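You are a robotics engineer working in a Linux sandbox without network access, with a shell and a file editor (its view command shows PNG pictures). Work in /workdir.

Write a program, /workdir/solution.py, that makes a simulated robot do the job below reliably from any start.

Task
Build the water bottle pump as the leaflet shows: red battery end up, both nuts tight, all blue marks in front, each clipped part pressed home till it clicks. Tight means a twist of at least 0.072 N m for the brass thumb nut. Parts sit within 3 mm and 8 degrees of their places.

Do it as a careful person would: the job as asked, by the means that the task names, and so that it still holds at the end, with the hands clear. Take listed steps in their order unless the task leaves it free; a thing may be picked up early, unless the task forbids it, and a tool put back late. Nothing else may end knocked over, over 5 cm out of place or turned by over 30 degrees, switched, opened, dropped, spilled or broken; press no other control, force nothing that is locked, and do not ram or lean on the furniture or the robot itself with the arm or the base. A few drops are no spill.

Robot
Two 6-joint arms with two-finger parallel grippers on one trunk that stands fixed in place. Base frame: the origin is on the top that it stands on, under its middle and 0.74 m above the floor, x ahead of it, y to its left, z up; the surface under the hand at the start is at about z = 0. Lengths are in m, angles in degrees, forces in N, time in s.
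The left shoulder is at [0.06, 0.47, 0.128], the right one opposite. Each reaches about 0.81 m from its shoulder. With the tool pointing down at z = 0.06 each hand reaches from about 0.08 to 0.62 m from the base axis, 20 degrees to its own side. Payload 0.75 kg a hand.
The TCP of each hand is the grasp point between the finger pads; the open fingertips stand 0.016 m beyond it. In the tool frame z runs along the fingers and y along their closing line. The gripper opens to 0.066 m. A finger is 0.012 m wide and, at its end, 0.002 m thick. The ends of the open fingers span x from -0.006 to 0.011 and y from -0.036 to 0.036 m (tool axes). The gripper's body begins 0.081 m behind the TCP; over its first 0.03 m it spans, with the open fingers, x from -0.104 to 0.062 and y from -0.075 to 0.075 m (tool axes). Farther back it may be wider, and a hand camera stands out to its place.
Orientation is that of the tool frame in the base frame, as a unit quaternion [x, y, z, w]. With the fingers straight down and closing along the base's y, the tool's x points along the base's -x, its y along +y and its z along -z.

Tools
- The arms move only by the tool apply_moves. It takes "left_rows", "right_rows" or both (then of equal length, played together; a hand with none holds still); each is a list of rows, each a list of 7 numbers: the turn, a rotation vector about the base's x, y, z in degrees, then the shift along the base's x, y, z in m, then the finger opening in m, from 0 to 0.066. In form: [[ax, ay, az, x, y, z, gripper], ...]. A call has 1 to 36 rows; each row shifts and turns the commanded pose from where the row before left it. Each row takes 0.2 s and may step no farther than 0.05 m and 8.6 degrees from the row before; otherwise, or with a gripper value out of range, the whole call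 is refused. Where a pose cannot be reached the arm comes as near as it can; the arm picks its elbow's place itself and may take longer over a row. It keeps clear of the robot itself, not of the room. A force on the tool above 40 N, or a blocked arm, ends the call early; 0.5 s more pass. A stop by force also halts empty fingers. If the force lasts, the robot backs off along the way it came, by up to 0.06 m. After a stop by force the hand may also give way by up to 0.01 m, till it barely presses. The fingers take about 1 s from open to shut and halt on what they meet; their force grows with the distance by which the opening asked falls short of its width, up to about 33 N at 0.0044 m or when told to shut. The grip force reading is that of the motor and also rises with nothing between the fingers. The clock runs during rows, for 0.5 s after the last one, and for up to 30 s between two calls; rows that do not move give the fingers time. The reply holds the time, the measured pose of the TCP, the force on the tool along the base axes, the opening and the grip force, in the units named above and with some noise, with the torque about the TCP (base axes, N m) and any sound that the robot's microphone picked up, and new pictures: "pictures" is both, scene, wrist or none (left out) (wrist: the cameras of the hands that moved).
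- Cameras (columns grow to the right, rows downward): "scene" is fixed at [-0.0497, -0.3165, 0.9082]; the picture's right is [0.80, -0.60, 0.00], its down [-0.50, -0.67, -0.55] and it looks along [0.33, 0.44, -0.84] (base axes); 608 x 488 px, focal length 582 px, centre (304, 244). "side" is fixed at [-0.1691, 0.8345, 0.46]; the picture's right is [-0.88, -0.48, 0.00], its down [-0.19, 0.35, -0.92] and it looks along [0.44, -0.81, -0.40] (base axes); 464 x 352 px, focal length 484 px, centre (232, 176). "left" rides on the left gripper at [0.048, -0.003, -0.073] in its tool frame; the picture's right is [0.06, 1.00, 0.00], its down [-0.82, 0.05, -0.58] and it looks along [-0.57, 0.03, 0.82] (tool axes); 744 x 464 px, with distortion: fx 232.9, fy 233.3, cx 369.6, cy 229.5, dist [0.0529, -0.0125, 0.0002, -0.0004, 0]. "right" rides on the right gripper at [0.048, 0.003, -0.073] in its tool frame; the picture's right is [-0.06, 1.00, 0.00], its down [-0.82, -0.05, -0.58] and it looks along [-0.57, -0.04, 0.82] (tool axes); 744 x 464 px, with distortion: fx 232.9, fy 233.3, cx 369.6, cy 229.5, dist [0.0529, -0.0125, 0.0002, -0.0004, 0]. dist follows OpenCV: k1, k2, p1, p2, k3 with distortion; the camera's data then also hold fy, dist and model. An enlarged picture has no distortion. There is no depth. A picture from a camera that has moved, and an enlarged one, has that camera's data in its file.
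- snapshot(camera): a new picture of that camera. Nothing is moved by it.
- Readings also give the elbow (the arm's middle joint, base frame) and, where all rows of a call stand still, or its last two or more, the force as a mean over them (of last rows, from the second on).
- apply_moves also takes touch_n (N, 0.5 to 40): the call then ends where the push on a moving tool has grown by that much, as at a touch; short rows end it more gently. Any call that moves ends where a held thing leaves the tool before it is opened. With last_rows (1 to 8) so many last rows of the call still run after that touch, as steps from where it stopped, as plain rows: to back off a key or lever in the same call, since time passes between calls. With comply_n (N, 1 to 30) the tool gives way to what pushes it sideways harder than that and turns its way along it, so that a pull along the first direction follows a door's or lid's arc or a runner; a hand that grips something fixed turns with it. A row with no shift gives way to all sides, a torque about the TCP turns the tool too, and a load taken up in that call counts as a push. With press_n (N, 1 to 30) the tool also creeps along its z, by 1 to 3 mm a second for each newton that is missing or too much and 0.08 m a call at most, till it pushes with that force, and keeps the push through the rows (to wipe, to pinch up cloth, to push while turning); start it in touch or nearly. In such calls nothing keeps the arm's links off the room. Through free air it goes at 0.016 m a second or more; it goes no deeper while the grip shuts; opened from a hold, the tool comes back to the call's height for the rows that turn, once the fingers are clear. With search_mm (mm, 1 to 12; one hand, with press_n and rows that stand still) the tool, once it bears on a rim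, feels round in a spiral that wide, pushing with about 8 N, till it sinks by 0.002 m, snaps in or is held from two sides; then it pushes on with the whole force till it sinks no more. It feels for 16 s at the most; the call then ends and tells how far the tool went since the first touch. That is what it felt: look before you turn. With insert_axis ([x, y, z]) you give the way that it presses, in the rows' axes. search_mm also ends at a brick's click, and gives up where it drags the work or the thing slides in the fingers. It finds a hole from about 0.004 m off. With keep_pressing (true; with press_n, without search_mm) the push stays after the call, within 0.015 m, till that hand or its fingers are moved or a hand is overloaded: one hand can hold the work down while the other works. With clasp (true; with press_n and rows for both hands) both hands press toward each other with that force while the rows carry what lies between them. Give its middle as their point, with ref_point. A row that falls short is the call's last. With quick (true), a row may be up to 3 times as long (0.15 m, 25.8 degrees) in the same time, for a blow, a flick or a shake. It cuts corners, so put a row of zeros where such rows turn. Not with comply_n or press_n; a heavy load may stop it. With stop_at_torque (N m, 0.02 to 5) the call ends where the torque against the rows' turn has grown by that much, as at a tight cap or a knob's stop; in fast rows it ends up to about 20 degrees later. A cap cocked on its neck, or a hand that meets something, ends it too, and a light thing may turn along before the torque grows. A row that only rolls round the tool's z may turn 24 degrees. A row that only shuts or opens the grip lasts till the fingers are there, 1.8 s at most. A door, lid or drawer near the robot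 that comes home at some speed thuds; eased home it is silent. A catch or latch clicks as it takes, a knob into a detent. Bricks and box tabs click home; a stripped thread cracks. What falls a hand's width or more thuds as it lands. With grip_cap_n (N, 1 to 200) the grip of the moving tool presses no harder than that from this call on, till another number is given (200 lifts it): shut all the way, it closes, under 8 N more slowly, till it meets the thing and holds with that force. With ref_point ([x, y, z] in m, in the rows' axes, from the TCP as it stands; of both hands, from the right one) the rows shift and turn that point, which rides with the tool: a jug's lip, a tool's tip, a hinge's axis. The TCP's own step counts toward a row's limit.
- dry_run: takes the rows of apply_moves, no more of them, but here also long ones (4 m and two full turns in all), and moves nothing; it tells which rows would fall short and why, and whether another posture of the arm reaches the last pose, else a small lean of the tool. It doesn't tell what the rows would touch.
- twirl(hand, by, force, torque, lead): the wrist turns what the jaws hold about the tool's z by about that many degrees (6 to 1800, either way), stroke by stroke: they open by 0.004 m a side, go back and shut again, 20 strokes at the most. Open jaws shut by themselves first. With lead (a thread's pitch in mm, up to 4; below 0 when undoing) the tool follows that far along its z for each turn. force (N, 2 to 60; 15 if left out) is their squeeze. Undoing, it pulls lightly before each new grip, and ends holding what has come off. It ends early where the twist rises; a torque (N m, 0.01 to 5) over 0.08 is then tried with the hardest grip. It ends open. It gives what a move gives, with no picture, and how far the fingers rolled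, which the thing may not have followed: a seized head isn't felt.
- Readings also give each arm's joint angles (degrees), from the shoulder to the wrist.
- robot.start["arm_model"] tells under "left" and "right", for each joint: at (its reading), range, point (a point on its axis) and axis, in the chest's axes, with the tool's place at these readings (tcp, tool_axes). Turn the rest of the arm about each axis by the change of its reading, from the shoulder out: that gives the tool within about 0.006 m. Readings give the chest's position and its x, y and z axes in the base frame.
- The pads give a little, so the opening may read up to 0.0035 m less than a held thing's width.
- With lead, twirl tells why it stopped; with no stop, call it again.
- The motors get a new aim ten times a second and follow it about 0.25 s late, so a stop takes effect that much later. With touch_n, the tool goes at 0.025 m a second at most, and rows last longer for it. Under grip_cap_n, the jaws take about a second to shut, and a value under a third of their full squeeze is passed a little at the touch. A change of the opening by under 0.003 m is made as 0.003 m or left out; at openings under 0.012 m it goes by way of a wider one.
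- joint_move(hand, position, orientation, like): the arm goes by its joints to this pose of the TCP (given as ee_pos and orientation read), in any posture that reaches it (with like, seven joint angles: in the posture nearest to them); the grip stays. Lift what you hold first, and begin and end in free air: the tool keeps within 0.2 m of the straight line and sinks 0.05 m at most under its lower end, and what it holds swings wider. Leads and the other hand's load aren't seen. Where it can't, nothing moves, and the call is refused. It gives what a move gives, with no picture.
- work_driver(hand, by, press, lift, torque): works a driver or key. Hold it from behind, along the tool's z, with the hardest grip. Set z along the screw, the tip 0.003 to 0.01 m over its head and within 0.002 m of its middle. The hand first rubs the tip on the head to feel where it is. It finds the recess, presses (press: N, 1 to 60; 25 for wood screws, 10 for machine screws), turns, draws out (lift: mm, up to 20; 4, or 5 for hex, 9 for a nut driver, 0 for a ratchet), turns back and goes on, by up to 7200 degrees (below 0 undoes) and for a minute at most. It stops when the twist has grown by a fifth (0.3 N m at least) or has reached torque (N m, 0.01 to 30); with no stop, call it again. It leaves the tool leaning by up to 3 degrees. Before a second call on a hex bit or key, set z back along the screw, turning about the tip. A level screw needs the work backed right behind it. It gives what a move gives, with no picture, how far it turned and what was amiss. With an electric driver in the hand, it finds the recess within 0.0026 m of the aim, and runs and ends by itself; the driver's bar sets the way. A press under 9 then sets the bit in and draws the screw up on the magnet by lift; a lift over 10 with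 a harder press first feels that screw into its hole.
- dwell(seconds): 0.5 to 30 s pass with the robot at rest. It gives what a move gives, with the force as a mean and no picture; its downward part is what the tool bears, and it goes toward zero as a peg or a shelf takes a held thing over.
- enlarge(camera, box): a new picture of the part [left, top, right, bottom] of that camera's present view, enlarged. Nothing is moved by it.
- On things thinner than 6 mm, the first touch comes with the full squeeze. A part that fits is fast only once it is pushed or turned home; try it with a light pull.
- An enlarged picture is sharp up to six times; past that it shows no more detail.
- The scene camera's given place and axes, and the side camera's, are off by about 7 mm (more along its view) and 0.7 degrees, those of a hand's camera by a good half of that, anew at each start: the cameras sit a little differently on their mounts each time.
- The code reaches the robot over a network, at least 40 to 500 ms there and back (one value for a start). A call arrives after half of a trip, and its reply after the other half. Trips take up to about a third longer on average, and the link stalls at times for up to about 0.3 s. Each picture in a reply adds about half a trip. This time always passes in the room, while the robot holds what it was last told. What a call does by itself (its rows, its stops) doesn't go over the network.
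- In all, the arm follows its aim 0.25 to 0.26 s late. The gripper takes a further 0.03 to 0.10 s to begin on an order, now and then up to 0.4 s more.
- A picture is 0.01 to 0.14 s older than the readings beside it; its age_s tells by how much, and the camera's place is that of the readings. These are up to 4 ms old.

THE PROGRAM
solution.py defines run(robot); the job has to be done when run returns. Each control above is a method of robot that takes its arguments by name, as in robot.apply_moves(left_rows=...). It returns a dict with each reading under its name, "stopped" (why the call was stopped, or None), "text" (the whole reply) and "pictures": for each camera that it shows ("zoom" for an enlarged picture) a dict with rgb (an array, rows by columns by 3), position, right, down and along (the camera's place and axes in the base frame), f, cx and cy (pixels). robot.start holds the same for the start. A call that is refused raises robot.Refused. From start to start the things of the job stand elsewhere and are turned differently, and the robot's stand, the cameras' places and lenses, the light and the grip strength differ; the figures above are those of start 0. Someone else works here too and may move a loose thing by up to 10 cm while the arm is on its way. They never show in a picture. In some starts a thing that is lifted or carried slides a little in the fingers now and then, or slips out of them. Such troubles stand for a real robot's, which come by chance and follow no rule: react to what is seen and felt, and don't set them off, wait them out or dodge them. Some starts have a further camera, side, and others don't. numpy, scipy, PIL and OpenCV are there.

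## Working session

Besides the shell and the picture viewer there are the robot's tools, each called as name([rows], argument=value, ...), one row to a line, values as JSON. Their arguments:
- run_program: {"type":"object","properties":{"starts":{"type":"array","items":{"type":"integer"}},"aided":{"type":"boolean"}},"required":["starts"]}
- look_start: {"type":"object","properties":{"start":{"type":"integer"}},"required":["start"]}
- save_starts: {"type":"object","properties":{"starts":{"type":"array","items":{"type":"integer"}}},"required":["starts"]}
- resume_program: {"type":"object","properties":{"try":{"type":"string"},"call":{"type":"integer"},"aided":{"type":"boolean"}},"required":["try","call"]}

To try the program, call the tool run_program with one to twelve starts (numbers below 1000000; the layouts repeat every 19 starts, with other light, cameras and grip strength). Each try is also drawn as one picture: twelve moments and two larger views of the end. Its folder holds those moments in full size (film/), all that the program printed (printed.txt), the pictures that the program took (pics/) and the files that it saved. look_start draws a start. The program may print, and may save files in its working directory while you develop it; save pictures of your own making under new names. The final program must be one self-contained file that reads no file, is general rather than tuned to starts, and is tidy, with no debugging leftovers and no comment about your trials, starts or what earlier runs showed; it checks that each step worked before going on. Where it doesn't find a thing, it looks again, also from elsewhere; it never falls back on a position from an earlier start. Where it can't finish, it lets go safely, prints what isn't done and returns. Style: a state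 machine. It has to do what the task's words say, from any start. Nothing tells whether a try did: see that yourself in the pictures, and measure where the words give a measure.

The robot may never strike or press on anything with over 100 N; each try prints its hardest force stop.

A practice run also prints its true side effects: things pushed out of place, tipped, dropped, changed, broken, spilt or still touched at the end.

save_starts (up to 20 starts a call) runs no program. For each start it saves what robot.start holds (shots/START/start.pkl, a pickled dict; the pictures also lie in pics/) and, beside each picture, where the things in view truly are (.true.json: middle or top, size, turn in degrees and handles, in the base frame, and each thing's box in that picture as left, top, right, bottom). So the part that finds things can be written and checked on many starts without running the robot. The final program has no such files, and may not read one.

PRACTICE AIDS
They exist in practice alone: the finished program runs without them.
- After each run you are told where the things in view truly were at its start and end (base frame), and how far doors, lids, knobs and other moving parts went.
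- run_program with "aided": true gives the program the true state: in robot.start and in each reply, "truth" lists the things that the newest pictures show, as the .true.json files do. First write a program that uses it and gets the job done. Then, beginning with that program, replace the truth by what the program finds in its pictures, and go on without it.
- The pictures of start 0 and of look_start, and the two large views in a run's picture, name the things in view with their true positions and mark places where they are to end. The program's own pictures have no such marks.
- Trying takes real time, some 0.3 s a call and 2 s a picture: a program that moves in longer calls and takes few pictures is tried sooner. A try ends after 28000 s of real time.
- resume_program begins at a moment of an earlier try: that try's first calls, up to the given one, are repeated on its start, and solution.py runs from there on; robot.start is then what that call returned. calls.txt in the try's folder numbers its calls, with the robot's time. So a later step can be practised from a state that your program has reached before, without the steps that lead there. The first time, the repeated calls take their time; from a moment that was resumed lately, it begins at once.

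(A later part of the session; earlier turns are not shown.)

```bash
cd /workdir && cat src/h_plan.py src/i_handle.py exp/ins.py exp/s2.py devhead.py go.sh mk.sh
```

```text
# ---------------------------------------------------------------------------
# Planning: which hand takes a part how, and where it has to be put down on the way
# ---------------------------------------------------------------------------

STANDOFF, HEADROOM = 0.032, 0.014
SPINS = np.array([turn(EZ, spin) for spin in range(0, 360, 15)])
SHELL_TURNS = [shift(*SHELL.middle) @ flip @ shift(*-SHELL.middle) for flip in (np.eye(4), *(turn(axis, 180) for axis in np.eye(3)))]
HERE, SEAT = 0, 1


@dataclass
class Touch:
    """A hand on a part whose pose is T, and how wide the hand opens there."""
    arm: Arm
    grasp: Grasp
    T: np.ndarray
    at_seat: bool
    opening: float = 0.0

    @property
    def tool(self):
        return self.T @ self.grasp.T


class Planner:
    """The cheapest chain of grasps from where a part is to its seat; room is only checked along promising chains."""

    REGRASP = 0.9

    def __init__(self, cell, part, seat):
        self.cell, self.part, self.obstacles = cell, part, cell.obstacles([part])
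        self.holder = next((arm for arm in cell.arms if arm.part is part), None)
        self.stations = np.array([self.holder.load.T if self.holder else part.T, seat, *self.rests()])
        self.spins = SPINS if part.kind.round else SPINS[:1]
        self.pairs = list(itertools.product(cell.arms, part.kind.grasps))
        if self.holder:
            self.pairs.insert(0, (self.holder, Grasp(inv(self.holder.hold), self.holder.width + MM, 0, self.holder.final)))
        self.costs = np.stack([self.rough_costs(arm, grasp) for arm, grasp in self.pairs], axis=1)
        self.checked = {}
        if self.holder:
            self.costs[HERE] = np.inf
            self.costs[HERE, 0, 0], self.checked[HERE, 0, 0] = 0, None

    def rests(self):
        """Poses in which the part could be put down at a few free spots."""
        frame, shape, spots = self.cell.frame, self.part.shape, []
        grid = apply(frame, level_grid((-0.21, 0.08), (-0.24, 0.25), 0.015))
        gaps = norm((grid[:, None] - self.obstacles.cells)[..., :2]).min(1)
        stretch = np.max([norm((grid - arm.chain.shoulder)[:, :2]) for arm in self.cell.arms], axis=0)
        for spot in grid[np.argsort(0.4 * stretch - np.minimum(gaps, shape.radius + 0.04) + 0.3 * np.abs(grid[:, 0] - 0.25))]:
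            heights = {floor_height(frame, point) for point in ball(spot, 0.5 * shape.radius + 0.008)}
            if len(heights) == 1 and all(norm(spot - other) > 0.06 for other in spots):
                spots.append(np.r_[spot[:2], heights.pop()])
            if len(spots) == 7:
                break
        for tilt in self.part.kind.rests:
            for yaw in range(0, 1 if self.part.kind.round and tilt == 0 else 360, 20):
                T = turn(EZ, yaw) @ turn(EY, tilt) @ shift(*-shape.middle)
                T = shift(z=-apply(T, shape.hull)[:, 2].min()) @ T
                yield from (shift(*spot) @ T for spot in spots)

    def rough_costs(self, arm, grasp):
        """The costs of a grasp for each station and spin, from the tool's tilt and the joints' room alone."""
        tools = self.stations[:, None] @ self.spins @ grasp.T
        tilts = np.arccos(np.clip(-tools[..., 2, 2], -1, 1)) / (45 * DEG)
        lowest = (tools[..., 2, :3] @ np.vstack(PALM).T).min(-1) + tools[..., 2, 3]
        room = np.zeros_like(tilts)
        possible = (lowest > 4 * MM) & (tilts < 1.6)
        if possible.any():
            room[possible] = arm.joints(tools[possible])[1]
        costs = np.where(room > 3 * DEG, 0.3 * tilts ** 2 + np.exp(-np.abs(room) / (9 * DEG)) + grasp.cost, np.inf)
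        costs[SEAT] += tilts[SEAT] ** 2 if grasp.final else np.inf
        return costs

    def extra_cost(self, touch):
        """What the lack of room round a touch adds to its cost; this also chooses its opening."""
        arm, tool, obstacles = touch.arm, touch.tool, self.obstacles
        back, up = (0.02, HEADROOM + self.part.kind.entry * MM) if touch.at_seat else (STANDOFF, STANDOFF)
        way = np.array([shift(z=2 * MM) @ tool, *(T for t in (0.5, 1) for T in (tool @ shift(z=-t * back), shift(z=t * up) @ tool))])
        q, room = arm.joints(way)
        if room.min() < 2 * DEG or obstacles.forearm_gap(arm, q[0]) < 0:
            return np.inf
        best = np.inf
        for margin in np.array([3] if touch.at_seat else [7, 4.5, 2.5]) * MM:
            opening = float(np.clip(touch.grasp.width + 2 * margin, 0.013, WIDE_OPEN))
            margin = (opening - touch.grasp.width) / 2
            if 2 * np.exp(-margin / (2 * MM)) < best and obstacles.hand_gap(tool, opening, MM) > 0:
                gaps = np.array([obstacles.hand_gap(T, opening, 0.012) for T in way])
                cost = 2 * np.exp(-min(margin, gaps[0] + MM, *gaps[1:]) / (2 * MM)) + 0.2 * np.exp(-gaps / (5 * MM)).sum()
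                if gaps.min() > 0.7 * MM and cost < best:
                    best, touch.opening = cost, opening
        return max(0, best - (0.5 if touch.at_seat else 0.15))

    def check(self, station, pair, spin):
        touch = self.checked[station, pair, spin] = Touch(*self.pairs[pair], self.stations[station] @ self.spins[spin], station == SEAT)
        if station > SEAT and self.obstacles.body_gap(Body(self.part.shape, shift(z=0.004) @ touch.T), 0.004) < 0.0035:
            self.costs[station] = np.inf
        else:
            self.costs[station, pair, spin] += self.extra_cost(touch)

    def cheapest(self):
        """The stations and pairs along the cheapest chain."""
        edges = self.costs.min(2)
        to_go, steps = edges[SEAT], []
        for _ in range(3):
            onward = edges + to_go
            via = edges + onward.min(1, keepdims=True) + self.REGRASP
            via[HERE], via[SEAT] = np.inf, edges[SEAT]
            to_go = via.min(0)
            steps.insert(0, (via.argmin(0), onward.argmin(1)))
        pair = (edges[HERE] + to_go).argmin()
        if not np.isfinite(edges[HERE, pair] + to_go[pair]):
            raise Trouble(f"there is no way to bring the {self.part.name} to its seat")
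        chain = [(HERE, pair)]
        for stations, pairs in steps:
            station = stations[pair]
            if station == SEAT:
                break
            chain += [(station, pair), (station, pairs[station])]
            pair = pairs[station]
        return chain + [(SEAT, pair)]

    def plan(self):
        """The touches along the way: taking hold and letting go in turn."""
        while True:
            keys = [(station, pair, self.costs[station, pair].argmin()) for station, pair in self.cheapest()]
            unchecked = [key for key in keys if key not in self.checked]
            if not unchecked:
                self.total = sum(self.costs[key] for key in keys) + self.REGRASP * len(keys) / 2
                trace("plan", self.part.name, len(self.checked), self.total, *[describe(self.checked[key]) for key in keys])
                return [self.checked[key] for key in keys]
            for key in unchecked:
                self.check(*key)


# ---------------------------------------------------------------------------
# Handling: taking parts up and putting them down
# ---------------------------------------------------------------------------

class Handler(Scout):
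    def clear_distance(self, arm, tool, way, least):
        """How far the tool has to go from a pose along a way to be well clear of things, as far as the arm reaches."""
        obstacles, best = self.obstacles(), (-np.inf, 0.0)
        for distance in (least / 2, *(least + np.arange(0, 0.1, 0.008))):
            q, room = arm.joints(shift(*distance * way) @ tool)
            if room < 0:
                break
            best = max(best, (obstacles.arm_gap(arm, q, 0.008) - 0.03 * distance - (distance < least), distance))
        return best[1]

    def close_in(self, arm, tool, way, least, stop):
        """Travel to where the hand is clear before a pose, and go on along the way till `stop` is left."""
        self.park(self.other(arm))
        distance = self.clear_distance(arm, tool, -way, least)
        self.travel(arm, [arm.joints(shift(*-distance * way) @ tool)[0]])
        stops = np.linspace(max(distance - 0.008, stop), stop, 1 + max(0, int((distance - stop + 0.006) / 0.018)))
        arm.approach(tool, way, stops / MM)

    def back_off(self, arm, way, least):
        arm.slide(self.clear_distance(arm, arm.T, way, least) * way, free=False)

    def take(self, part, touch):
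        """Grip a loose part, after a last look whether it is still there, and lift it."""
        arm, grasp, part.T = touch.arm, touch.grasp, touch.T
        arm.opening = touch.opening
        self.close_in(arm, touch.tool, touch.tool[:3, 2], STANDOFF, 0.024)
        view = arm.view(ball(part.middle, part.shape.radius + 6 * MM))
        fit = fit_part([view], part.shape, part.T, spread_of(0.3, 0.4), 2 * MM, self.bodies([part])[1:])
        trace("last look", part.name, fit.score, twist_between(part.T, fit.T) / UNITS)
        keep([view], "last", part.name, fit.T)
        if fit.score < 0.3:
            raise Trouble(f"the {part.name} has been moved")
        part.T = fit.T
        arm.approach(part.T @ grasp.T, touch.tool[:3, 2], [15, 9, 4, 0])
        arm.grip(0)
        trace("gripped", arm.width / MM, grasp.width / MM, arm.reply[arm.name + "_grip_force"])
        if abs(arm.width - grasp.width + MM) > 3.2 * MM:
            self.let_go(arm, touch.opening)
            raise Trouble(f"the fingers missed the {part.name}")
        # The closing fingers centre the part and square it up; the rest of the hand's offset stays.
        offset = twist_between(shift(*FINGERTIP), inv(arm.T) @ part.T @ grasp.T @ shift(*FINGERTIP)) * [0, 1, 0, 1, 0, 1]
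        arm.part, arm.final = part, grasp.final
        arm.hold = nudged(shift(*FINGERTIP), offset) @ shift(*-FINGERTIP) @ inv(grasp.T)
        self.back_off(arm, EZ, 0.02)
        self.measure_hold(arm)

    def measure_hold(self, arm):
        """Find how the part sits in the fingers."""
        part, load = arm.part, arm.load
        view = arm.view(ball(load.middle, part.shape.radius + 5 * MM))
        load, lever = arm.load, arm.load.middle - apply(arm.T, FINGERTIP - 4 * MM * EZ)
        fit = fit_part([view], part.shape, load.T, spread_of([1, 3, 0.5], [0.6, 0.3, 0.6], arm.T[:3, :3], lever), 3 * MM, [], guesses=12)
        trace("hold", part.name, fit.score, fit.count, twist_between(arm.hold, inv(arm.T) @ fit.T) / UNITS, arm.width / MM)
        keep([view], "hold", part.name, fit.T)
        arm.hold = inv(arm.T) @ fit.T

    def let_go(self, arm, opening):
        arm.grip(opening)
        if arm.part:
            arm.part.T, arm.part = arm.load.T, None
        self.back_off(arm, -arm.T[:3, 2], 0.02)

    def put_down(self, touch):
        arm = touch.arm
        self.close_in(arm, touch.tool, -EZ, 0.02, 0.012)
        self.measure_hold(arm)
        arm.approach(touch.T @ inv(arm.hold), -EZ, [7, 3, -0.5])
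        self.let_go(arm, touch.opening)
def state(arm,tag,seat):
    r=arm.reply;log('  ',tag,twist_between(seat,arm.load.T)[[3,4,5,0,1,2]]/UNITS[::-1],'F',np.array(r[arm.name+'_contact_force']),'w',arm.width/MM)
def raw(arm,rows=3,**kw):
    arm.note(arm.robot.apply_moves(**{arm.name+'_rows':[[0,0,0,0,0,0,float(arm.opening)]]*rows},**kw))
def insert(c,part,touch):
    arm=touch.arm;entry=part.kind.entry
    c.close_in(arm,touch.tool,-EZ,(18+entry)*MM,(12+entry)*MM)
    c.measure_hold(arm)
    pump=[c.fixtures[1],*[p for p in c.parts if p.fitted]]
    view=arm.view(ball(touch.T[:3,3],.05));M=c.frame@shift(z=part.seat[2,3])
    fit=fit_bodies([view],pump,M,spread_of([.15,.15,1],[.7,.7,.15]),2*MM,[arm.load,*c.fixtures[2:]])
    log('pump',fit.score,fit.count,twist_between(M,fit.T)/UNITS);keep([view],'pump',part.name,fit.T@inv(M)@c.frame)
    seat=fit.T@inv(M)@touch.T;goal=seat@inv(arm.hold);point=arm.hold[:3,3]
    arm.approach(goal,-EZ,entry+np.array([8,5,2]),point)
    left=entry+2
    while left>-2:
        step=min(left+2.5,4 if entry-left<4 else 25);left-=step
        arm.slide(-EZ*step*MM,.03,point=point,free=False);state(arm,f'lower {left:.1f}',seat)
        if (arm.load.T[2,3]-seat[2,3])/MM>max(left,0)+3:
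            raw(arm,press_n=10,search_mm=4,insert_axis=[0,0,-1]);state(arm,'search',seat)
            h=(arm.load.T[2,3]-seat[2,3])/MM
            if h>entry-2 or h<12: break
            left=h
    if part.name=='nut':
        for _ in range(4):
            arm.note(c.robot.twirl(hand=arm.name,by=1800,force=20,torque=.1,lead=.7));state(arm,'twirl',seat)
            if 'twist' in arm.reply['text']: break
    else:
        raw(arm,12,press_n=25,insert_axis=[0,0,-1]);state(arm,'press',seat)
    arm.opening=touch.opening;raw(arm,2);state(arm,'open',seat)
    arm.part=None;part.T=seat;part.fitted=True
    arm.note(c.robot.apply_moves(**{arm.name+'_rows':[[0,0,0,*(-c.clear_distance(arm,arm.T,-arm.T[:3,2],.03)/4*arm.T[:3,2]).tolist(),float(arm.opening)]]*4}))
    arm.take_aim()
    views=c.close_ups(arm,part,.01);fit=fit_part(views,part.shape,seat,spread_of(3,2),3*MM,c.bodies([part])[1:])
    log('RESULT',part.name,fit.score,twist_between(seat,fit.T)/UNITS);keep(views,'result',part.name,fit.T)
    part.T=c.frame@part.seat
def build(c,names):
    for part in c.parts:
        if part.fitted: continue
        if part.name not in names: break
        for _ in range(5):
            try:
                if not any(a.part for a in c.arms):
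                    c.inspect(part)
                    c.take(part,Planner(c,part,c.frame@part.seat).plan()[0]);checkpoint(c,'held '+part.name)
                touch=Planner(c,part,c.frame@part.seat).plan()[1]
                if touch.at_seat: insert(c,part,touch);checkpoint(c,'fitted '+part.name);break
                c.put_down(touch)
            except Trouble as e: log('TROUBLE',e)
        else: return
@guarded
def run(robot):
    robot=Rec(robot);p=robot.start['pictures']['scene']
    T=board_guesses(View(p,camera_pose(p)))[0].T
    F=pose(rot(EZ*rotvec(T)[2]),[*T[:2,3],BOARD_TOP])
    c=Scout(robot);c.lay_out(F,False);L,R=c.arms
    R.take_aim();L.take_aim()
    c.park(L);c.calibrate(R);c.park(R);c.calibrate(L)
    c.survey();checkpoint(c,'surveyed')
    for part in c.parts:
        if part.name in ('valve','battery','nut','spacer','circuit') and part.T is not None: continue
        for _ in range(2):
            try:
                if part.T is None: c.search(part,apply(F,[.08,-.2,0]))
                c.inspect(part);break
            except Trouble as e: log('TROUBLE',e)
    checkpoint(c,'inspected')

# ---- development only ----
import pickle as _pk, time as _tm, sys as _sys
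cv2.setNumThreads(1)
_LOG = open('log.txt', 'w', buffering=1)
_NOW = [0, 0]
UNITS = np.array([DEG] * 3 + [MM] * 3)
def log(*a):
    print(f'[{_NOW[0]} {_NOW[1]:.0f}s cpu{_tm.process_time():.0f}]', *[np.round(x, 2).tolist() if isinstance(x, np.ndarray) else round(float(x), 3) if isinstance(x, (float, np.floating)) else x for x in a], file=_LOG)
trace = log
class Rec:
    def __init__(s, robot):
        s._r = robot; s.start = robot.start; s.Refused = robot.Refused
        s._f = open('rec.pkl', 'wb'); s.n = 0; s.spent = {}; s.truth = {}
        s._put('start', {}, robot.start)
    def _put(s, name, kw, r):
        s.last = r
        if "left_ee_pos" in r: s.full = r
        r = dict(r)
        _NOW[:] = s.n, r.get('time_s', _NOW[1])
        r['pictures'] = {c: dict(p, rgb=None) for c, p in r.get('pictures', {}).items()}
        _pk.dump((name, kw, r), s._f); s._f.flush()
    def __getattr__(s, name):
        f = getattr(s._r, name)
        def call(**kw):
            t = _tm.time()
            r = f(**kw)
            s.n += 1
            c = s.spent.setdefault(name, [0, 0]); c[0] += 1; c[1] = round(c[1] + _tm.time() - t, 2)
            s._put(name, kw, r)
            if r.get('stopped') or 'sound' in r.get('text', '').lower() or name not in ('apply_moves', 'enlarge') or len(kw) > 1 and name == 'apply_moves':
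                log('   >', name, {k: v for k, v in kw.items() if 'rows' not in k and k not in ('position', 'like', 'orientation')}, r.get('stopped'), [l for l in r['text'].splitlines() if not l.startswith(('left_', 'right_', 'chest', 'time_s'))])
            return r
        return call
_VIEWS = open('views.pkl', 'wb')
def keep(views, *tag):
    _pk.dump(dict(tag=tag, call=_NOW[0], views=[dict(T=v.T, f=v.f, centre=v.centre, grey=v.grey, png=cv2.imencode('.png', v.rgb)[1], clear=cv2.imencode('.png', (v.clear * 255).astype(np.uint8))[1], tag=tag) for v in views]), _VIEWS); _VIEWS.flush()
_SKIP = ('robot', 'arms', 'parts', 'fixtures', 'zones', 'chain', 'calibration', 'part', 'reply', 'q', 'width', 'shape')
def checkpoint(c, name):
    own = lambda o: {k: v for k, v in vars(o).items() if k not in _SKIP and type(v).__module__ in ('builtins', 'numpy') and not callable(v)}
    _pk.dump(dict(reply={k: v for k, v in c.robot.full.items() if k not in ("pictures", "truth")}, cell=own(c), parts=[own(p) for p in c.parts], arms=[(own(a), own(a.calibration), vars(a.chain), a.part and c.parts.index(a.part)) for a in c.arms]), open(f'ck_{_NOW[0]}.pkl', 'wb'))
    log('CHECKPOINT', name)
def restore(cls, robot, path):
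    d = _pk.load(open(path, 'rb'))
    s0 = _pk.load(open('/workdir/shots/1/start.pkl', 'rb'))
    robot.start = {**s0, **robot.start, 'arm_model': s0['arm_model'], 'pictures': s0['pictures']}
    robot.n = _NOW[0] = int(path.split('_')[-1][:-4])
    c = cls(robot); vars(c).update(d['cell']); c.lay_out(c.frame, True)
    for p, v in zip(c.parts, d['parts']): vars(p).update(v)
    for a, (v, w, ch, i) in zip(c.arms, d['arms']):
        vars(a).update(v); vars(a.calibration).update(w); vars(a.chain).update(ch); a.note(robot.start); a.part = None if i is None else c.parts[i]
    return c
def guarded(f):
    def g(robot):
        import traceback
        try: f(robot)
        except Exception as e:
            log(traceback.format_exc()); print('EXC', repr(e)[:150])
    return g
def describe(t):
    if t is None: return 'held'
    z = t.tool[:3, 2]; x = t.tool[:3, 0]
    return f"{t.arm.name[0]}({t.tool[0,3]*100:.0f},{t.tool[1,3]*100:.0f} t{angle(z,-EZ)/DEG:.0f}@{np.arctan2(z[1],z[0])/DEG:.0f} x@{np.arctan2(x[1],x[0])/DEG:.0f} p{angle(t.grasp.T[:3,2],-EZ)/DEG:.0f} c{t.grasp.cost} o{(t.opening-t.grasp.width)*500:.1f})"
#!/bin/bash
# go.sh RUN CALL 'python statement' [exp files]
cd /workdir; d=$(python3 -c "from dev import rundir;print(rundir('$1'))")
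cat > exp/go.py <<EOF
@guarded
def run(robot):
    c=restore(${CLS:-Handler},Rec(robot),'$d/ck_$2.pkl')
    $3
EOF
shift 3; ./mk.sh "$@" exp/go.py; echo $d; date
#!/bin/bash
# mk.sh exp/x.py : library + dev helpers + experiment
cd /workdir; cat src/*.py devhead.py "$@" > solution.py; python3 -m py_compile solution.py; cat src/*.py > lib.py
```

```bash
cd /workdir && cat dev.py show.py; ls runs | tail -30; ls runs/016*; grep -v "approach" runs/016*/log.txt | cut -c1-210 | sed -n 1,140p
```

```text
import pickle,glob,os,json,sys
import numpy as np, cv2
from PIL import Image
from lib import *
np.set_printoptions(precision=2,suppress=True,linewidth=200)
def rundir(k):
    if os.path.isdir(str(k)): return k
    if k in (None,'last'): return sorted(glob.glob('/workdir/runs/*'),key=os.path.getmtime)[-1]
    k=str(k)
    if ':' in k:
        a,b=k.split(':'); return sorted(glob.glob(f'/workdir/runs/{int(a):03d}_start{b}'))[0]
    return sorted(glob.glob(f'/workdir/runs/{int(k):03d}_*'))[0]
def load(k=None):
    d=rundir(k); out=[]
    with open(d+'/rec.pkl','rb') as f:
        while True:
            try: out.append(pickle.load(f))
            except EOFError: break
    return out
def chains(s=None):
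    s=s or pickle.load(open('/workdir/shots/1/start.pkl','rb'))
    return {h:Chain(s['arm_model'][h],np.array(s['chest position'])) for h in ('left','right')}
def rd(r,h='left'): return pose(Rotation.from_quat(r[h+'_orientation']).as_matrix(),r[h+'_ee_pos'])
def loadp(k=None):
    """records with lazily loaded pictures: p['file']"""
    d=rundir(k);R=load(k)
    import collections
    G=collections.defaultdict(dict)
    for f in glob.glob(d+'/pics/*.png'):
        n,c=os.path.basename(f)[:-4].split('_',1);G[int(n)][c]=f
    ns=iter(sorted(G))
    for n,kw,r in R:
        if r['pictures']:
            g=G[next(ns,None)]
            for c,p in r['pictures'].items(): p['file']=g.get(c)
    return R
def pic(p):
    return dict(p,rgb=np.array(Image.open(p['file']).convert('RGB')))
def draw(view,bodies,others=(),crop=True,size=460,col=(255,255,0),pad=25):
    E=visible_edges(view,bodies,others,most=3000)
    px=view.project(E[0]);px=px[view.shows(E[0])] if len(px) else px;H,W=view.clear.shape
    l,t,r,b=0,0,W,H
    if crop and len(px):
        l,r=int(max(0,px.real.min()-pad)),int(min(W,px.real.max()+pad));t,b=int(max(0,px.imag.min()-pad)),int(min(H,px.imag.max()+pad))
    s=size/max(r-l,b-t)
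    im=(255*(view.rgb[t:b,l:r]/255.)**0.7).astype(np.uint8)
    im=cv2.resize(im,None,fx=s,fy=s,interpolation=cv2.INTER_CUBIC if s>1 else cv2.INTER_AREA)
    for p in px:
        x,y=int((p.real+.5-l)*s),int((p.imag+.5-t)*s)
        if 0<=x<im.shape[1] and 0<=y<im.shape[0]: im[y:y+1+(size>500),x:x+2]=col
    return im
def tile(ims,out,cols=4):
    w=max(i.shape[1] for i in ims);rows=[ims[i:i+cols] for i in range(0,len(ims),cols)]
    hs=[max(i.shape[0] for i in r) for r in rows]
    W=np.zeros((sum(hs),w*min(cols,len(ims)),3),np.uint8);y=0
    for r,h in zip(rows,hs):
        for k,i in enumerate(r): W[y:y+i.shape[0],k*w:k*w+i.shape[1]]=i
        y+=h
    Image.fromarray(W).save(out)
def undist(p):
    p=pic(p) if p.get('rgb') is None else p
    if 'dist' not in p: return p
    K=np.array([[p['f'],0,p['cx']-.5],[0,p['fy'],p['cy']-.5],[0,0,1]]);K2=K.copy();K2[1,1]=p['f']
    return dict(p,rgb=cv2.undistort(p['rgb'],K,p['dist'],None,K2))
U6=np.array([DEG]*3+[MM]*3)
def trueframe(s): return shift(.345,.035 if int(s)%19 in(4,6,9,12,17,18) else .085,.009)
def ortho(v,T,a,b,ra,rb,res,grid=10,gam=.55):
    """plane through T's origin spanned by axes a (right), b (up); mm"""
    x,y=np.meshgrid(np.arange(*ra,res),np.arange(rb[1],rb[0],-res))
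    im=sample(v.rgb,v.project(apply(T,(x[...,None]*a+y[...,None]*b)*MM)));im=(255*(im/255.)**gam).astype(np.uint8);o=im.copy()
    for u in range(-(-ra[0]//grid)*grid,ra[1],grid):
        c=int((u-ra[0])/res);cv2.line(o,(c,0),(c,len(o)),(255,255,0));cv2.putText(im,str(u),(c-10,12),0,.38,(0,255,255))
    for u in range(-(-rb[0]//grid)*grid,rb[1],grid):
        c=int((rb[1]-u)/res);cv2.line(o,(0,c),(o.shape[1],c),(255,255,0));cv2.putText(im,str(u),(0,c-2),0,.38,(0,255,255))
    return cv2.addWeighted(im,.8,o,.2,0)
import lib
lib.trace=lambda *a:None;lib.UNITS=UNITS=U6;lib.keep=lambda *a:None
def kept(k=None):
    out=[]
    with open(rundir(k)+'/views.pkl','rb') as f:
        while True:
            try: out.append(pickle.load(f))
            except (EOFError,pickle.UnpicklingError): break
    return out
def asview(d):
    c=d['centre']+.5+.5j;v=View(dict(rgb=cv2.imdecode(d['png'],1),f=d['f'],cx=c.real,cy=c.imag),d['T'])
    v.clear=cv2.imdecode(d['clear'],0).astype(np.float32)/255;v.levels[0]*=v.clear[...,None];v.tag=d['tag'];v.grey=d.get('grey',0);return v
def describe(t):
    if t is None: return 'held'
    z = t.tool[:3, 2]; x = t.tool[:3, 0]
    return f"{t.arm.name[0]}({t.tool[0,3]*100:.0f},{t.tool[1,3]*100:.0f} t{angle(z,-EZ)/DEG:.0f}@{np.arctan2(z[1],z[0])/DEG:.0f} x@{np.arctan2(x[1],x[0])/DEG:.0f} p{angle(t.grasp.T[:3,2],-EZ)/DEG:.0f} c{t.grasp.cost} o{(t.opening-t.grasp.width)*500:.1f})"
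lib.describe=describe
class Fake:
    Refused=ValueError
def offline(r,n=None,cls=None):
    d=rundir(r);fs=sorted(glob.glob(d+'/ck_*.pkl'),key=lambda f:int(f.split('_')[-1][:-4]));f=fs[-1] if n is None else f'{d}/ck_{n}.pkl'
    n=int(f.split('_')[-1][:-4]);R=load(r);ro=Fake();D=pickle.load(open(f,'rb'))
    ro.start=D.get('reply') or R[n][2];src=open('/workdir/devhead.py').read();g=dict(vars(lib),_pk=pickle,_NOW=[0,0]);exec(src[src.index('def restore'):src.index('def guarded')],g)
    return g['restore'](cls or lib.Scout,ro,f)
from dev import *
# show.py run kinds(comma) [names] [max]
ims=[];r=sys.argv[1];tags=sys.argv[2].split(',');names=sys.argv[3] if len(sys.argv)>3 else '';sl=eval('slice('+sys.argv[4]+')') if len(sys.argv)>4 else slice(None)
for r in r.split(','):
  for d in [d for d in kept(r) if d['tag'][0] in tags and (not names or d['tag'][1] in names)][sl]:
    t=d['tag']
    for v in d['views']:
        im=draw(asview(v),[Body(BASE if t[0]=='pump' else KINDS[t[1]].shape,t[2])],crop=False,size=560)[:,90:-90].copy()
        cv2.putText(im,f"{r} {d['call']} {t[0]} {t[1]}",(4,14),0,.5,(0,255,255));ims.append(im)
tile(ims,'v/a.png',4)
007_start2
007_start24
007_start3
008_start2
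008_start3
009_start3
010_start2
010_start3
011_start5
012_start0
012_start13
012_start6
013_start0
013_start11
013_start13
013_start15
013_start2
013_start6
014_start0
014_start1
014_start10
014_start12
014_start3
014_start4
014_start5
014_start7
014_start8
014_start9
015_start3
016_start3
calls.txt
ck_122.pkl
ck_140.pkl
ck_154.pkl
ck_173.pkl
ck_187.pkl
ck_207.pkl
ck_221.pkl
ck_241.pkl
ck_255.pkl
ck_275.pkl
ck_289.pkl
ck_308.pkl
ck_322.pkl
ck_340.pkl
ck_356.pkl
ck_375.pkl
ck_391.pkl
ck_411.pkl
film
film.png
log.txt
pics
printed.txt
rec.pkl
solution.py
views.pkl
[112 228s cpu1] inspect valve 0.841 [0.85, 0.84, 0.84] [-0.33, -0.41, -1.03] [0.0, 0.0, 1.0]
[112 228s cpu1] plan valve 76 1.099 l(39,34 t0@42 x@164 p0 c0.0 o7.0) l(34,9 t0@0 x@90 p0 c0.0 o3.0)
[115 232s cpu2] last look valve 0.82 [-0.04, -0.14, 0.0, -0.09, -0.18, -0.25]
[120 238s cpu2] gripped 13.9 15.0 33.0
[122 239s cpu2] hold valve 0.768 69 [-0.05, -0.41, -0.01, -0.49, 0.23, 0.13] 13.9
[122 239s cpu2] CHECKPOINT held valve
[122 239s cpu2] plan valve 22 1.072 held l(34,9 t0@98 x@90 p0 c0 o3.0)
[125 245s cpu2] hold valve 0.216 69 [-0.15, 0.53, -0.0, -0.01, 0.03, 0.08] 13.9
[126 245s cpu2] pump 0.685 424 [-0.09, -0.09, 0.09, -0.74, -0.58, -0.01]
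[130 249s cpu2]    lower 4.1 [-0.43, 0.41, 4.45, -0.72, -0.72, 0.17] F [0.9, -0.6, 1.7] w 13.9
[131 250s cpu2]    lower 0.1 [-0.29, 0.01, 2.03, -0.97, -0.8, 0.18] F [0.9, -0.1, 4.5] w 13.9
[132 251s cpu2]    lower -2.5 [-0.01, 0.01, 1.43, -0.16, -0.31, 0.16] F [-3.8, 5.6, 1.8] w 13.9
[133 254s cpu2]    > apply_moves {'press_n': 25, 'insert_axis': [0, 0, -1]} None ["left joints allow a turn about the tool's z of: [140.0, -210.0]"]
[133 254s cpu2]    press [1.81, -2.59, 0.1, -1.21, -1.05, 0.18] F [-6.3, 9.7, 25.7] w 13.9
[134 256s cpu2]    open [4.5, -1.23, 0.86, -1.29, -1.29, 0.43] F [0.5, -0.8, 0.7] w 20.8
[136 258s cpu2]    > joint_move {'hand': 'left'} None []
[140 265s cpu3] RESULT valve 0.656 [0.09, -0.9, -0.08, 0.87, -0.41, 1.38]
[140 265s cpu3] CHECKPOINT fitted valve
[144 271s cpu4] inspect battery 0.747 [0.75, 0.76, 0.75] [-0.75, -0.5, 0.59] [-0.0, -0.0, 1.0]
[144 271s cpu4] plan battery 36 0.97 l(32,19 t0@-115 x@140 p0 c0.0 o7.0) l(34,7 t0@0 x@90 p0 c0.0 o3.0)
[147 278s cpu4] last look battery 0.739 [0.02, -0.1, -0.0, 0.63, -0.08, -0.09]
[152 283s cpu4] gripped 16.8 17.8 32.4
[154 284s cpu4] hold battery 0.814 119 [-1.07, -0.22, -0.01, -0.46, 1.18, 0.17] 16.8
[154 284s cpu4] CHECKPOINT held battery
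[154 284s cpu4] plan battery 21 0.964 held l(34,7 t1@-144 x@90 p1 c0 o3.0)
[157 289s cpu5] hold battery 0.793 119 [0.04, 0.06, -0.0, 0.05, 0.01, 0.04] 16.8
[158 289s cpu5] pump 0.723 536 [-0.0, -0.05, 1.13, -0.37, -0.19, -0.02]
[162 293s cpu5]    lower 12.0 [0.94, -0.63, 12.3, 0.35, 0.23, -0.58] F [1.4, -2.9, 0.9] w 16.8
[163 294s cpu5]    lower 8.0 [0.84, -1.03, 7.78, 0.19, 0.23, -0.57] F [1.1, -2.6, 1.3] w 16.8
[164 295s cpu5]    lower -2.5 [0.92, -1.88, 0.32, -0.29, -0.11, -0.54] F [1.5, -2.2, 10.8] w 16.8
[165 298s cpu5]    > apply_moves {'press_n': 25, 'insert_axis': [0, 0, -1]} None ["left joints allow a turn about the tool's z of: [140.0, -200.0]"]
[165 298s cpu5]    press [2.54, -10.02, -9.88, -2.69, -1.46, -0.53] F [-1.5, 0.9, 22.4] w 16.8
[166 300s cpu5]    open [2.82, -10.11, -9.79, -2.69, -1.62, -0.69] F [0.0, -1.3, 0.2] w 23.4
[168 303s cpu5]    > joint_move {'hand': 'left'} None []
[173 309s cpu5] RESULT battery 0.822 [-0.08, -0.18, -0.02, 0.4, -0.3, 0.59]
[173 309s cpu5] CHECKPOINT fitted battery
[177 316s cpu6] inspect head 0.753 [0.76, 0.76, 0.76] [0.03, -0.43, 0.04] [0.0, -0.0, 1.0]
[177 316s cpu6] plan head 40 1.043 l(35,36 t0@-25 x@166 p0 c0.0 o7.0) l(34,10 t0@0 x@-90 p0 c0.0 o3.0)
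[180 321s cpu6] last look head 0.671 [-0.02, -0.03, -0.0, -0.1, 0.12, -0.34]
[185 327s cpu7] gripped 25.1 26.0 33.1
[187 328s cpu7] hold head 0.572 238 [0.21, -0.12, -0.03, -0.19, 0.19, -0.1] 25.1
[187 328s cpu7] CHECKPOINT held head
[187 328s cpu7] plan head 22 1.023 held l(34,10 t0@26 x@90 p0 c0 o3.0)
[192 336s cpu7] hold head 0.442 236 [-0.1, -0.02, 0.0, 0.01, 0.01, -0.02] 25.1
[193 336s cpu7] pump 0.65 274 [-0.07, 0.1, 1.41, -0.55, -1.07, -0.03]
[197 340s cpu7]    lower 7.0 [0.95, -0.7, 6.88, 0.12, -0.59, -0.75] F [0.1, -0.3, 1.5] w 25.1
[198 341s cpu7]    lower 3.0 [1.16, -0.41, 2.98, 0.12, -0.59, -0.74] F [-0.9, -0.1, 2.6] w 25.1
[199 342s cpu7]    lower -2.5 [1.46, -0.62, 1.48, 0.12, -0.59, -0.82] F [0.0, 0.3, 12.4] w 25.1
[200 345s cpu7]    > apply_moves {'press_n': 25, 'insert_axis': [0, 0, -1]} None ["left joints allow a turn about the tool's z of: [140.0, -210.0]", 'heard: snap']
[200 345s cpu7]    press [1.19, -2.65, -5.25, -1.07, -1.35, -0.87] F [-5.5, 7.1, 22.7] w 25.1
[201 347s cpu7]    open [1.79, -3.23, -5.18, -1.3, -1.6, -0.86] F [1.0, -1.9, 0.6] w 32.0
[203 349s cpu7]    > joint_move {'hand': 'left'} None []
[207 356s cpu8] RESULT head 0.529 [-0.02, -0.22, 0.01, 0.82, 0.8, 0.63]
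[207 356s cpu8] CHECKPOINT fitted head
[211 363s cpu9] inspect motor 0.639 [0.64, 0.65, 0.64] [0.79, 0.37, 0.3] [-1.0, 0.0, 0.0]
[211 363s cpu9] plan motor 163 3.679 l(24,15 t47@-36 x@115 p45 c0.25 o4.5) l(34,10 t45@-90 x@-90 p45 c0.25 o3.0)
[214 370s cpu10] last look motor 0.693 [0.11, 0.09, 0.2, 0.56, -0.5, -0.23]
[219 376s cpu10] gripped 22.4 24.0 33.2
[221 377s cpu10] hold motor 0.679 108 [0.11, -0.9, 0.06, -1.55, 0.23, -0.27] 22.4
[221 377s cpu10] CHECKPOINT held motor
[221 377s cpu10] plan motor 11 2.262 held l(34,11 t45@-90 x@-90 p45 c0 o3.0)
[227 388s cpu11] hold motor 0.567 108 [0.13, 0.15, 0.03, 0.05, -0.02, 0.03] 22.4
[228 388s cpu11] pump 0.633 205 [0.02, 0.03, 0.51, 0.14, -0.36, -0.01]
[232 392s cpu11]    lower 3.4 [1.39, -1.35, 6.47, 0.11, 0.35, 0.03] F [-3.0, 3.4, -1.2] w 22.4
[233 410s cpu11]    > apply_moves {'press_n': 10, 'search_mm': 4, 'insert_axis': [0, 0, -1]} None ["left joints allow a turn about the tool's z of: [260.0, -80.0]", 'the left tool went since the first touch: [-
[233 410s cpu11]    search [4.06, -5.36, 3.53, -1.84, -0.93, 1.53] F [4.5, -2.8, 7.9] w 22.4
[234 413s cpu11]    > apply_moves {'press_n': 25, 'insert_axis': [0, 0, -1]} None ["left joints allow a turn about the tool's z of: [250.0, -90.0]"]
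[234 413s cpu11]    press [4.82, -15.67, -0.08, -4.7, -2.21, 1.28] F [-1.5, 3.8, 26.3] w 22.4
[235 414s cpu11]    open [-2.98, -4.58, -33.73, -0.91, -0.24, 0.62] F [2.2, 0.2, 2.9] w 29.7
[237 416s cpu11]    > joint_move {'hand': 'left'} None []
[241 423s cpu11] RESULT motor 0.125 [-2.03, -4.13, 0.03, 3.59, 3.73, -0.19]
[241 423s cpu11] CHECKPOINT fitted motor
[245 430s cpu12] inspect spacer 0.738 [0.75, 0.75, 0.75] [-0.76, -0.45, 0.59] [-0.0, 0.0, 1.0]
[245 430s cpu13] plan spacer 79 1.095 l(30,25 t0@165 x@136 p0 c0.0 o7.0) l(34,12 t0@0 x@-90 p0 c0.0 o3.0)
[248 435s cpu13] last look spacer 0.657 [-0.03, -0.09, -0.0, 0.3, 0.06, 0.11]
[253 441s cpu13] gripped 10.9 11.9 32.8
[255 442s cpu13] hold spacer 0.518 70 [-0.12, -2.05, 0.0, -1.92, 0.33, -0.16] 10.9
[255 442s cpu13] CHECKPOINT held spacer
[255 442s cpu13] plan spacer 23 1.087 held l(34,12 t2@-86 x@-90 p2 c0 o3.0)
[258 449s cpu14] hold spacer 0.476 70 [0.14, -0.04, 0.0, -0.03, -0.17, 0.1] 10.9
[259 449s cpu14] pump 0.609 377 [-0.16, -0.02, 0.92, 0.0, -0.29, -0.03]
[263 453s cpu14]    lower 75.0 [0.03, -0.45, 75.72, 0.13, -0.11, 0.11] F [2.6, -2.9, 1.9] w 10.9
[264 454s cpu14]    lower 71.0 [0.24, -0.29, 69.92, 0.13, -0.11, 0.12] F [2.1, -3.1, 1.7] w 10.9
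[265 456s cpu14]    lower 46.0 [-0.15, -2.67, 48.47, -0.83, -0.62, 0.2] F [1.1, -1.0, 3.6] w 10.9
[266 457s cpu14]    lower 21.0 [0.6, -2.69, 24.37, -0.5, -0.45, 0.42] F [0.4, -0.2, 1.9] w 10.9
[267 476s cpu14]    > apply_moves {'press_n': 10, 'search_mm': 4, 'insert_axis': [0, 0, -1]} None ["left joints allow a turn about the tool's z of: [310.0, -30.0]", 'the left tool went since the first touch: [0
[267 476s cpu14]    search [2.24, -1.24, -1.04, -0.51, -0.3, 0.16] F [-0.3, 0.3, 11.7] w 10.9
[268 479s cpu14]    > apply_moves {'press_n': 25, 'insert_axis': [0, 0, -1]} None ["left joints allow a turn about the tool's z of: [310.0, -30.0]"]
[268 479s cpu14]    press [3.34, -6.21, -6.91, -2.18, -1.55, 0.3] F [-4.3, 4.9, 24.7] w 10.9
[269 481s cpu14]    open [3.24, -6.6, -6.5, -2.18, -1.55, 0.3] F [0.7, -1.7, 0.7] w 17.8
[271 484s cpu14]    > joint_move {'hand': 'left'} None []
[275 491s cpu14] RESULT spacer 0.784 [0.36, -0.76, -0.06, 0.92, 0.5, -0.04]
[275 491s cpu14] CHECKPOINT fitted spacer
[279 498s cpu15] inspect spacer 0.71 [0.72, 0.73, 0.72] [-0.11, -0.5, 1.82] [-0.0, 0.0, 1.0]
[279 498s cpu16] plan spacer 64 1.094 l(30,31 t0@171 x@149 p0 c0.0 o7.0) l(34,5 t0@0 x@90 p0 c0.0 o3.0)
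[282 503s cpu16] last look spacer 0.64 [-0.02, -0.1, -0.0, -0.09, -0.06, 0.01]
[287 508s cpu16] gripped 10.6 11.9 33.2
[289 510s cpu16] hold spacer 0.503 69 [0.18, -2.11, 0.01, -2.3, 0.03, -0.17] 10.2
[289 510s cpu16] CHECKPOINT held spacer
[289 510s cpu16] plan spacer 22 1.103 held l(34,5 t2@85 x@90 p2 c0 o3.0)
[292 514s cpu17] hold spacer 0.57 67 [0.09, 0.04, 0.0, 0.1, -0.07, -0.1] 10.2
[293 514s cpu17] pump 0.687 330 [-0.23, -0.1, 1.39, -0.4, -0.21, -0.04]
[297 519s cpu17]    lower 75.0 [-0.44, -0.49, 73.05, 0.23, 0.5, -0.76] F [5.5, -8.5, 1.9] w 10.2
[298 520s cpu17]    lower 71.0 [0.05, -1.02, 69.15, 0.23, 0.5, -0.75] F [5.4, -9.0, 2.4] w 10.2
[299 522s cpu17]    lower 46.0 [1.07, -6.2, 67.43, -2.41, -1.25, -1.12] F [1.2, -2.4, 11.2] w 10.2
[300 527s cpu17]    > apply_moves {'press_n': 10, 'search_mm': 4, 'insert_axis': [0, 0, -1]} stopped in row 3 (left hand): it sank and bears again, or is held from two sides; the commanded pose is now the measu
[300 527s cpu17]    search [0.43, -6.4, -0.15, -1.99, -1.18, -0.69] F [0.4, -0.6, 4.3] w 10.2
[301 530s cpu17]    > apply_moves {'press_n': 25, 'insert_axis': [0, 0, -1]} None ["left joints allow a turn about the tool's z of: [140.0, -200.0]"]
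[301 530s cpu17]    press [-0.44, -30.37, -6.52, -7.02, -3.65, -1.88] F [3.2, -9.9, 25.1] w 10.2
[302 530s cpu17]    open [0.63, -9.53, -37.53, -3.1, -1.55, -0.84] F [0.7, -0.6, 2.3] w 17.2
[304 533s cpu17]    > joint_move {'hand': 'left'} None []
[308 539s cpu17] RESULT spacer 0.809 [0.18, 0.07, -0.05, -1.29, -0.52, -0.11]
[308 539s cpu17] CHECKPOINT fitted spacer
[312 546s cpu19] inspect circuit 0.531 [0.54, 0.54, 0.54] [-0.15, -0.76, 0.16] [0.0, 0.0, 1.0]
[312 546s cpu19] plan circuit 4 0.978 l(39,25 t0@58 x@90 p0 c0.0 o7.0) l(34,8 t0@0 x@90 p0 c0.0 o3.0)
[315 552s cpu20] last look circuit 0.648 [0.06, 0.04, -0.11, -0.37, -0.15, -0.12]
[320 558s cpu20] gripped 39.3 40.1 33.0
[322 559s cpu20] hold circuit 0.592 559 [-0.12, -0.26, 0.12, -0.17, 0.43, 0.11] 39.3
[322 559s cpu20] CHECKPOINT held circuit
[322 559s cpu20] plan circuit 2 0.954 held l(34,8 t0@-173 x@90 p0 c0 o3.0)
[325 564s cpu20] hold circuit 0.595 560 [-0.16, -0.1, -0.13, -0.01, -0.02, -0.03] 39.3
[326 564s cpu20] pump 0.674 67 [-0.04, 0.01, -0.07, -0.14, -0.47, 0.0]
[330 568s cpu20]    lower 8.0 [-0.18, -0.16, 8.06, -0.86, -0.54, 0.48] F [1.9, -3.5, 1.3] w 39.3
[331 569s cpu20]    lower 4.0 [0.16, -0.83, 5.52, -1.19, -0.7, 0.33] F [2.0, -2.0, 1.3] w 39.3
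[332 570s cpu20]    lower -2.5 [0.59, -1.37, 0.88, -1.34, -0.87, 0.43] F [0.2, -1.4, 7.5] w 39.3
[333 573s cpu20]    > apply_moves {'press_n': 25, 'insert_axis': [0, 0, -1]} None ["left joints allow a turn about the tool's z of: [140.0, -210.0]"]
[333 573s cpu20]    press [5.91, -3.37, -19.37, -2.62, -2.35, 0.67] F [1.4, -1.8, 13.5] w 20.1
[334 575s cpu20]    open [6.66, -3.24, -19.19, -2.54, -2.6, 0.52] F [0.9, -0.4, 0.4] w 46.5
[336 577s cpu20]    > joint_move {'hand': 'left'} None []
[340 584s cpu21] RESULT circuit 0.573 [0.06, -0.2, 0.21, 0.23, -0.92, 0.69]
[340 584s cpu21] CHECKPOINT fitted circuit
[345 597s cpu21] inspect nut 0.688 [0.69, 0.69, 0.69] [0.36, -0.82, -0.33] [0.0, -0.0, 1.0]
[345 597s cpu22] plan nut 44 1.341 l(23,-2 t0@-58 x@120 p0 c0.0 o4.5) l(34,12 t0@0 x@180 p0 c0.0 o3.0)
[349 609s cpu22] last look nut 0.577 [-0.05, -0.06, -0.0, -1.28, 0.09, 0.11]
[354 615s cpu22] gripped 12.5 14.5 32.9
[356 616s cpu23] hold nut 0.658 73 [0.12, 0.04, -0.02, -0.39, 0.15, -1.07] 12.5
[356 616s cpu23] CHECKPOINT held nut
[356 616s cpu23] plan nut 23 1.094 held l(34,12 t1@-80 x@90 p1 c0 o3.0)
[359 621s cpu23] hold nut 0.722 72 [-0.01, 0.44, -0.0, 0.1, 0.02, -0.01] 12.5
[360 621s cpu23] pump 0.516 162 [0.12, 0.15, 0.78, -0.13, -1.21, 0.09]
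```

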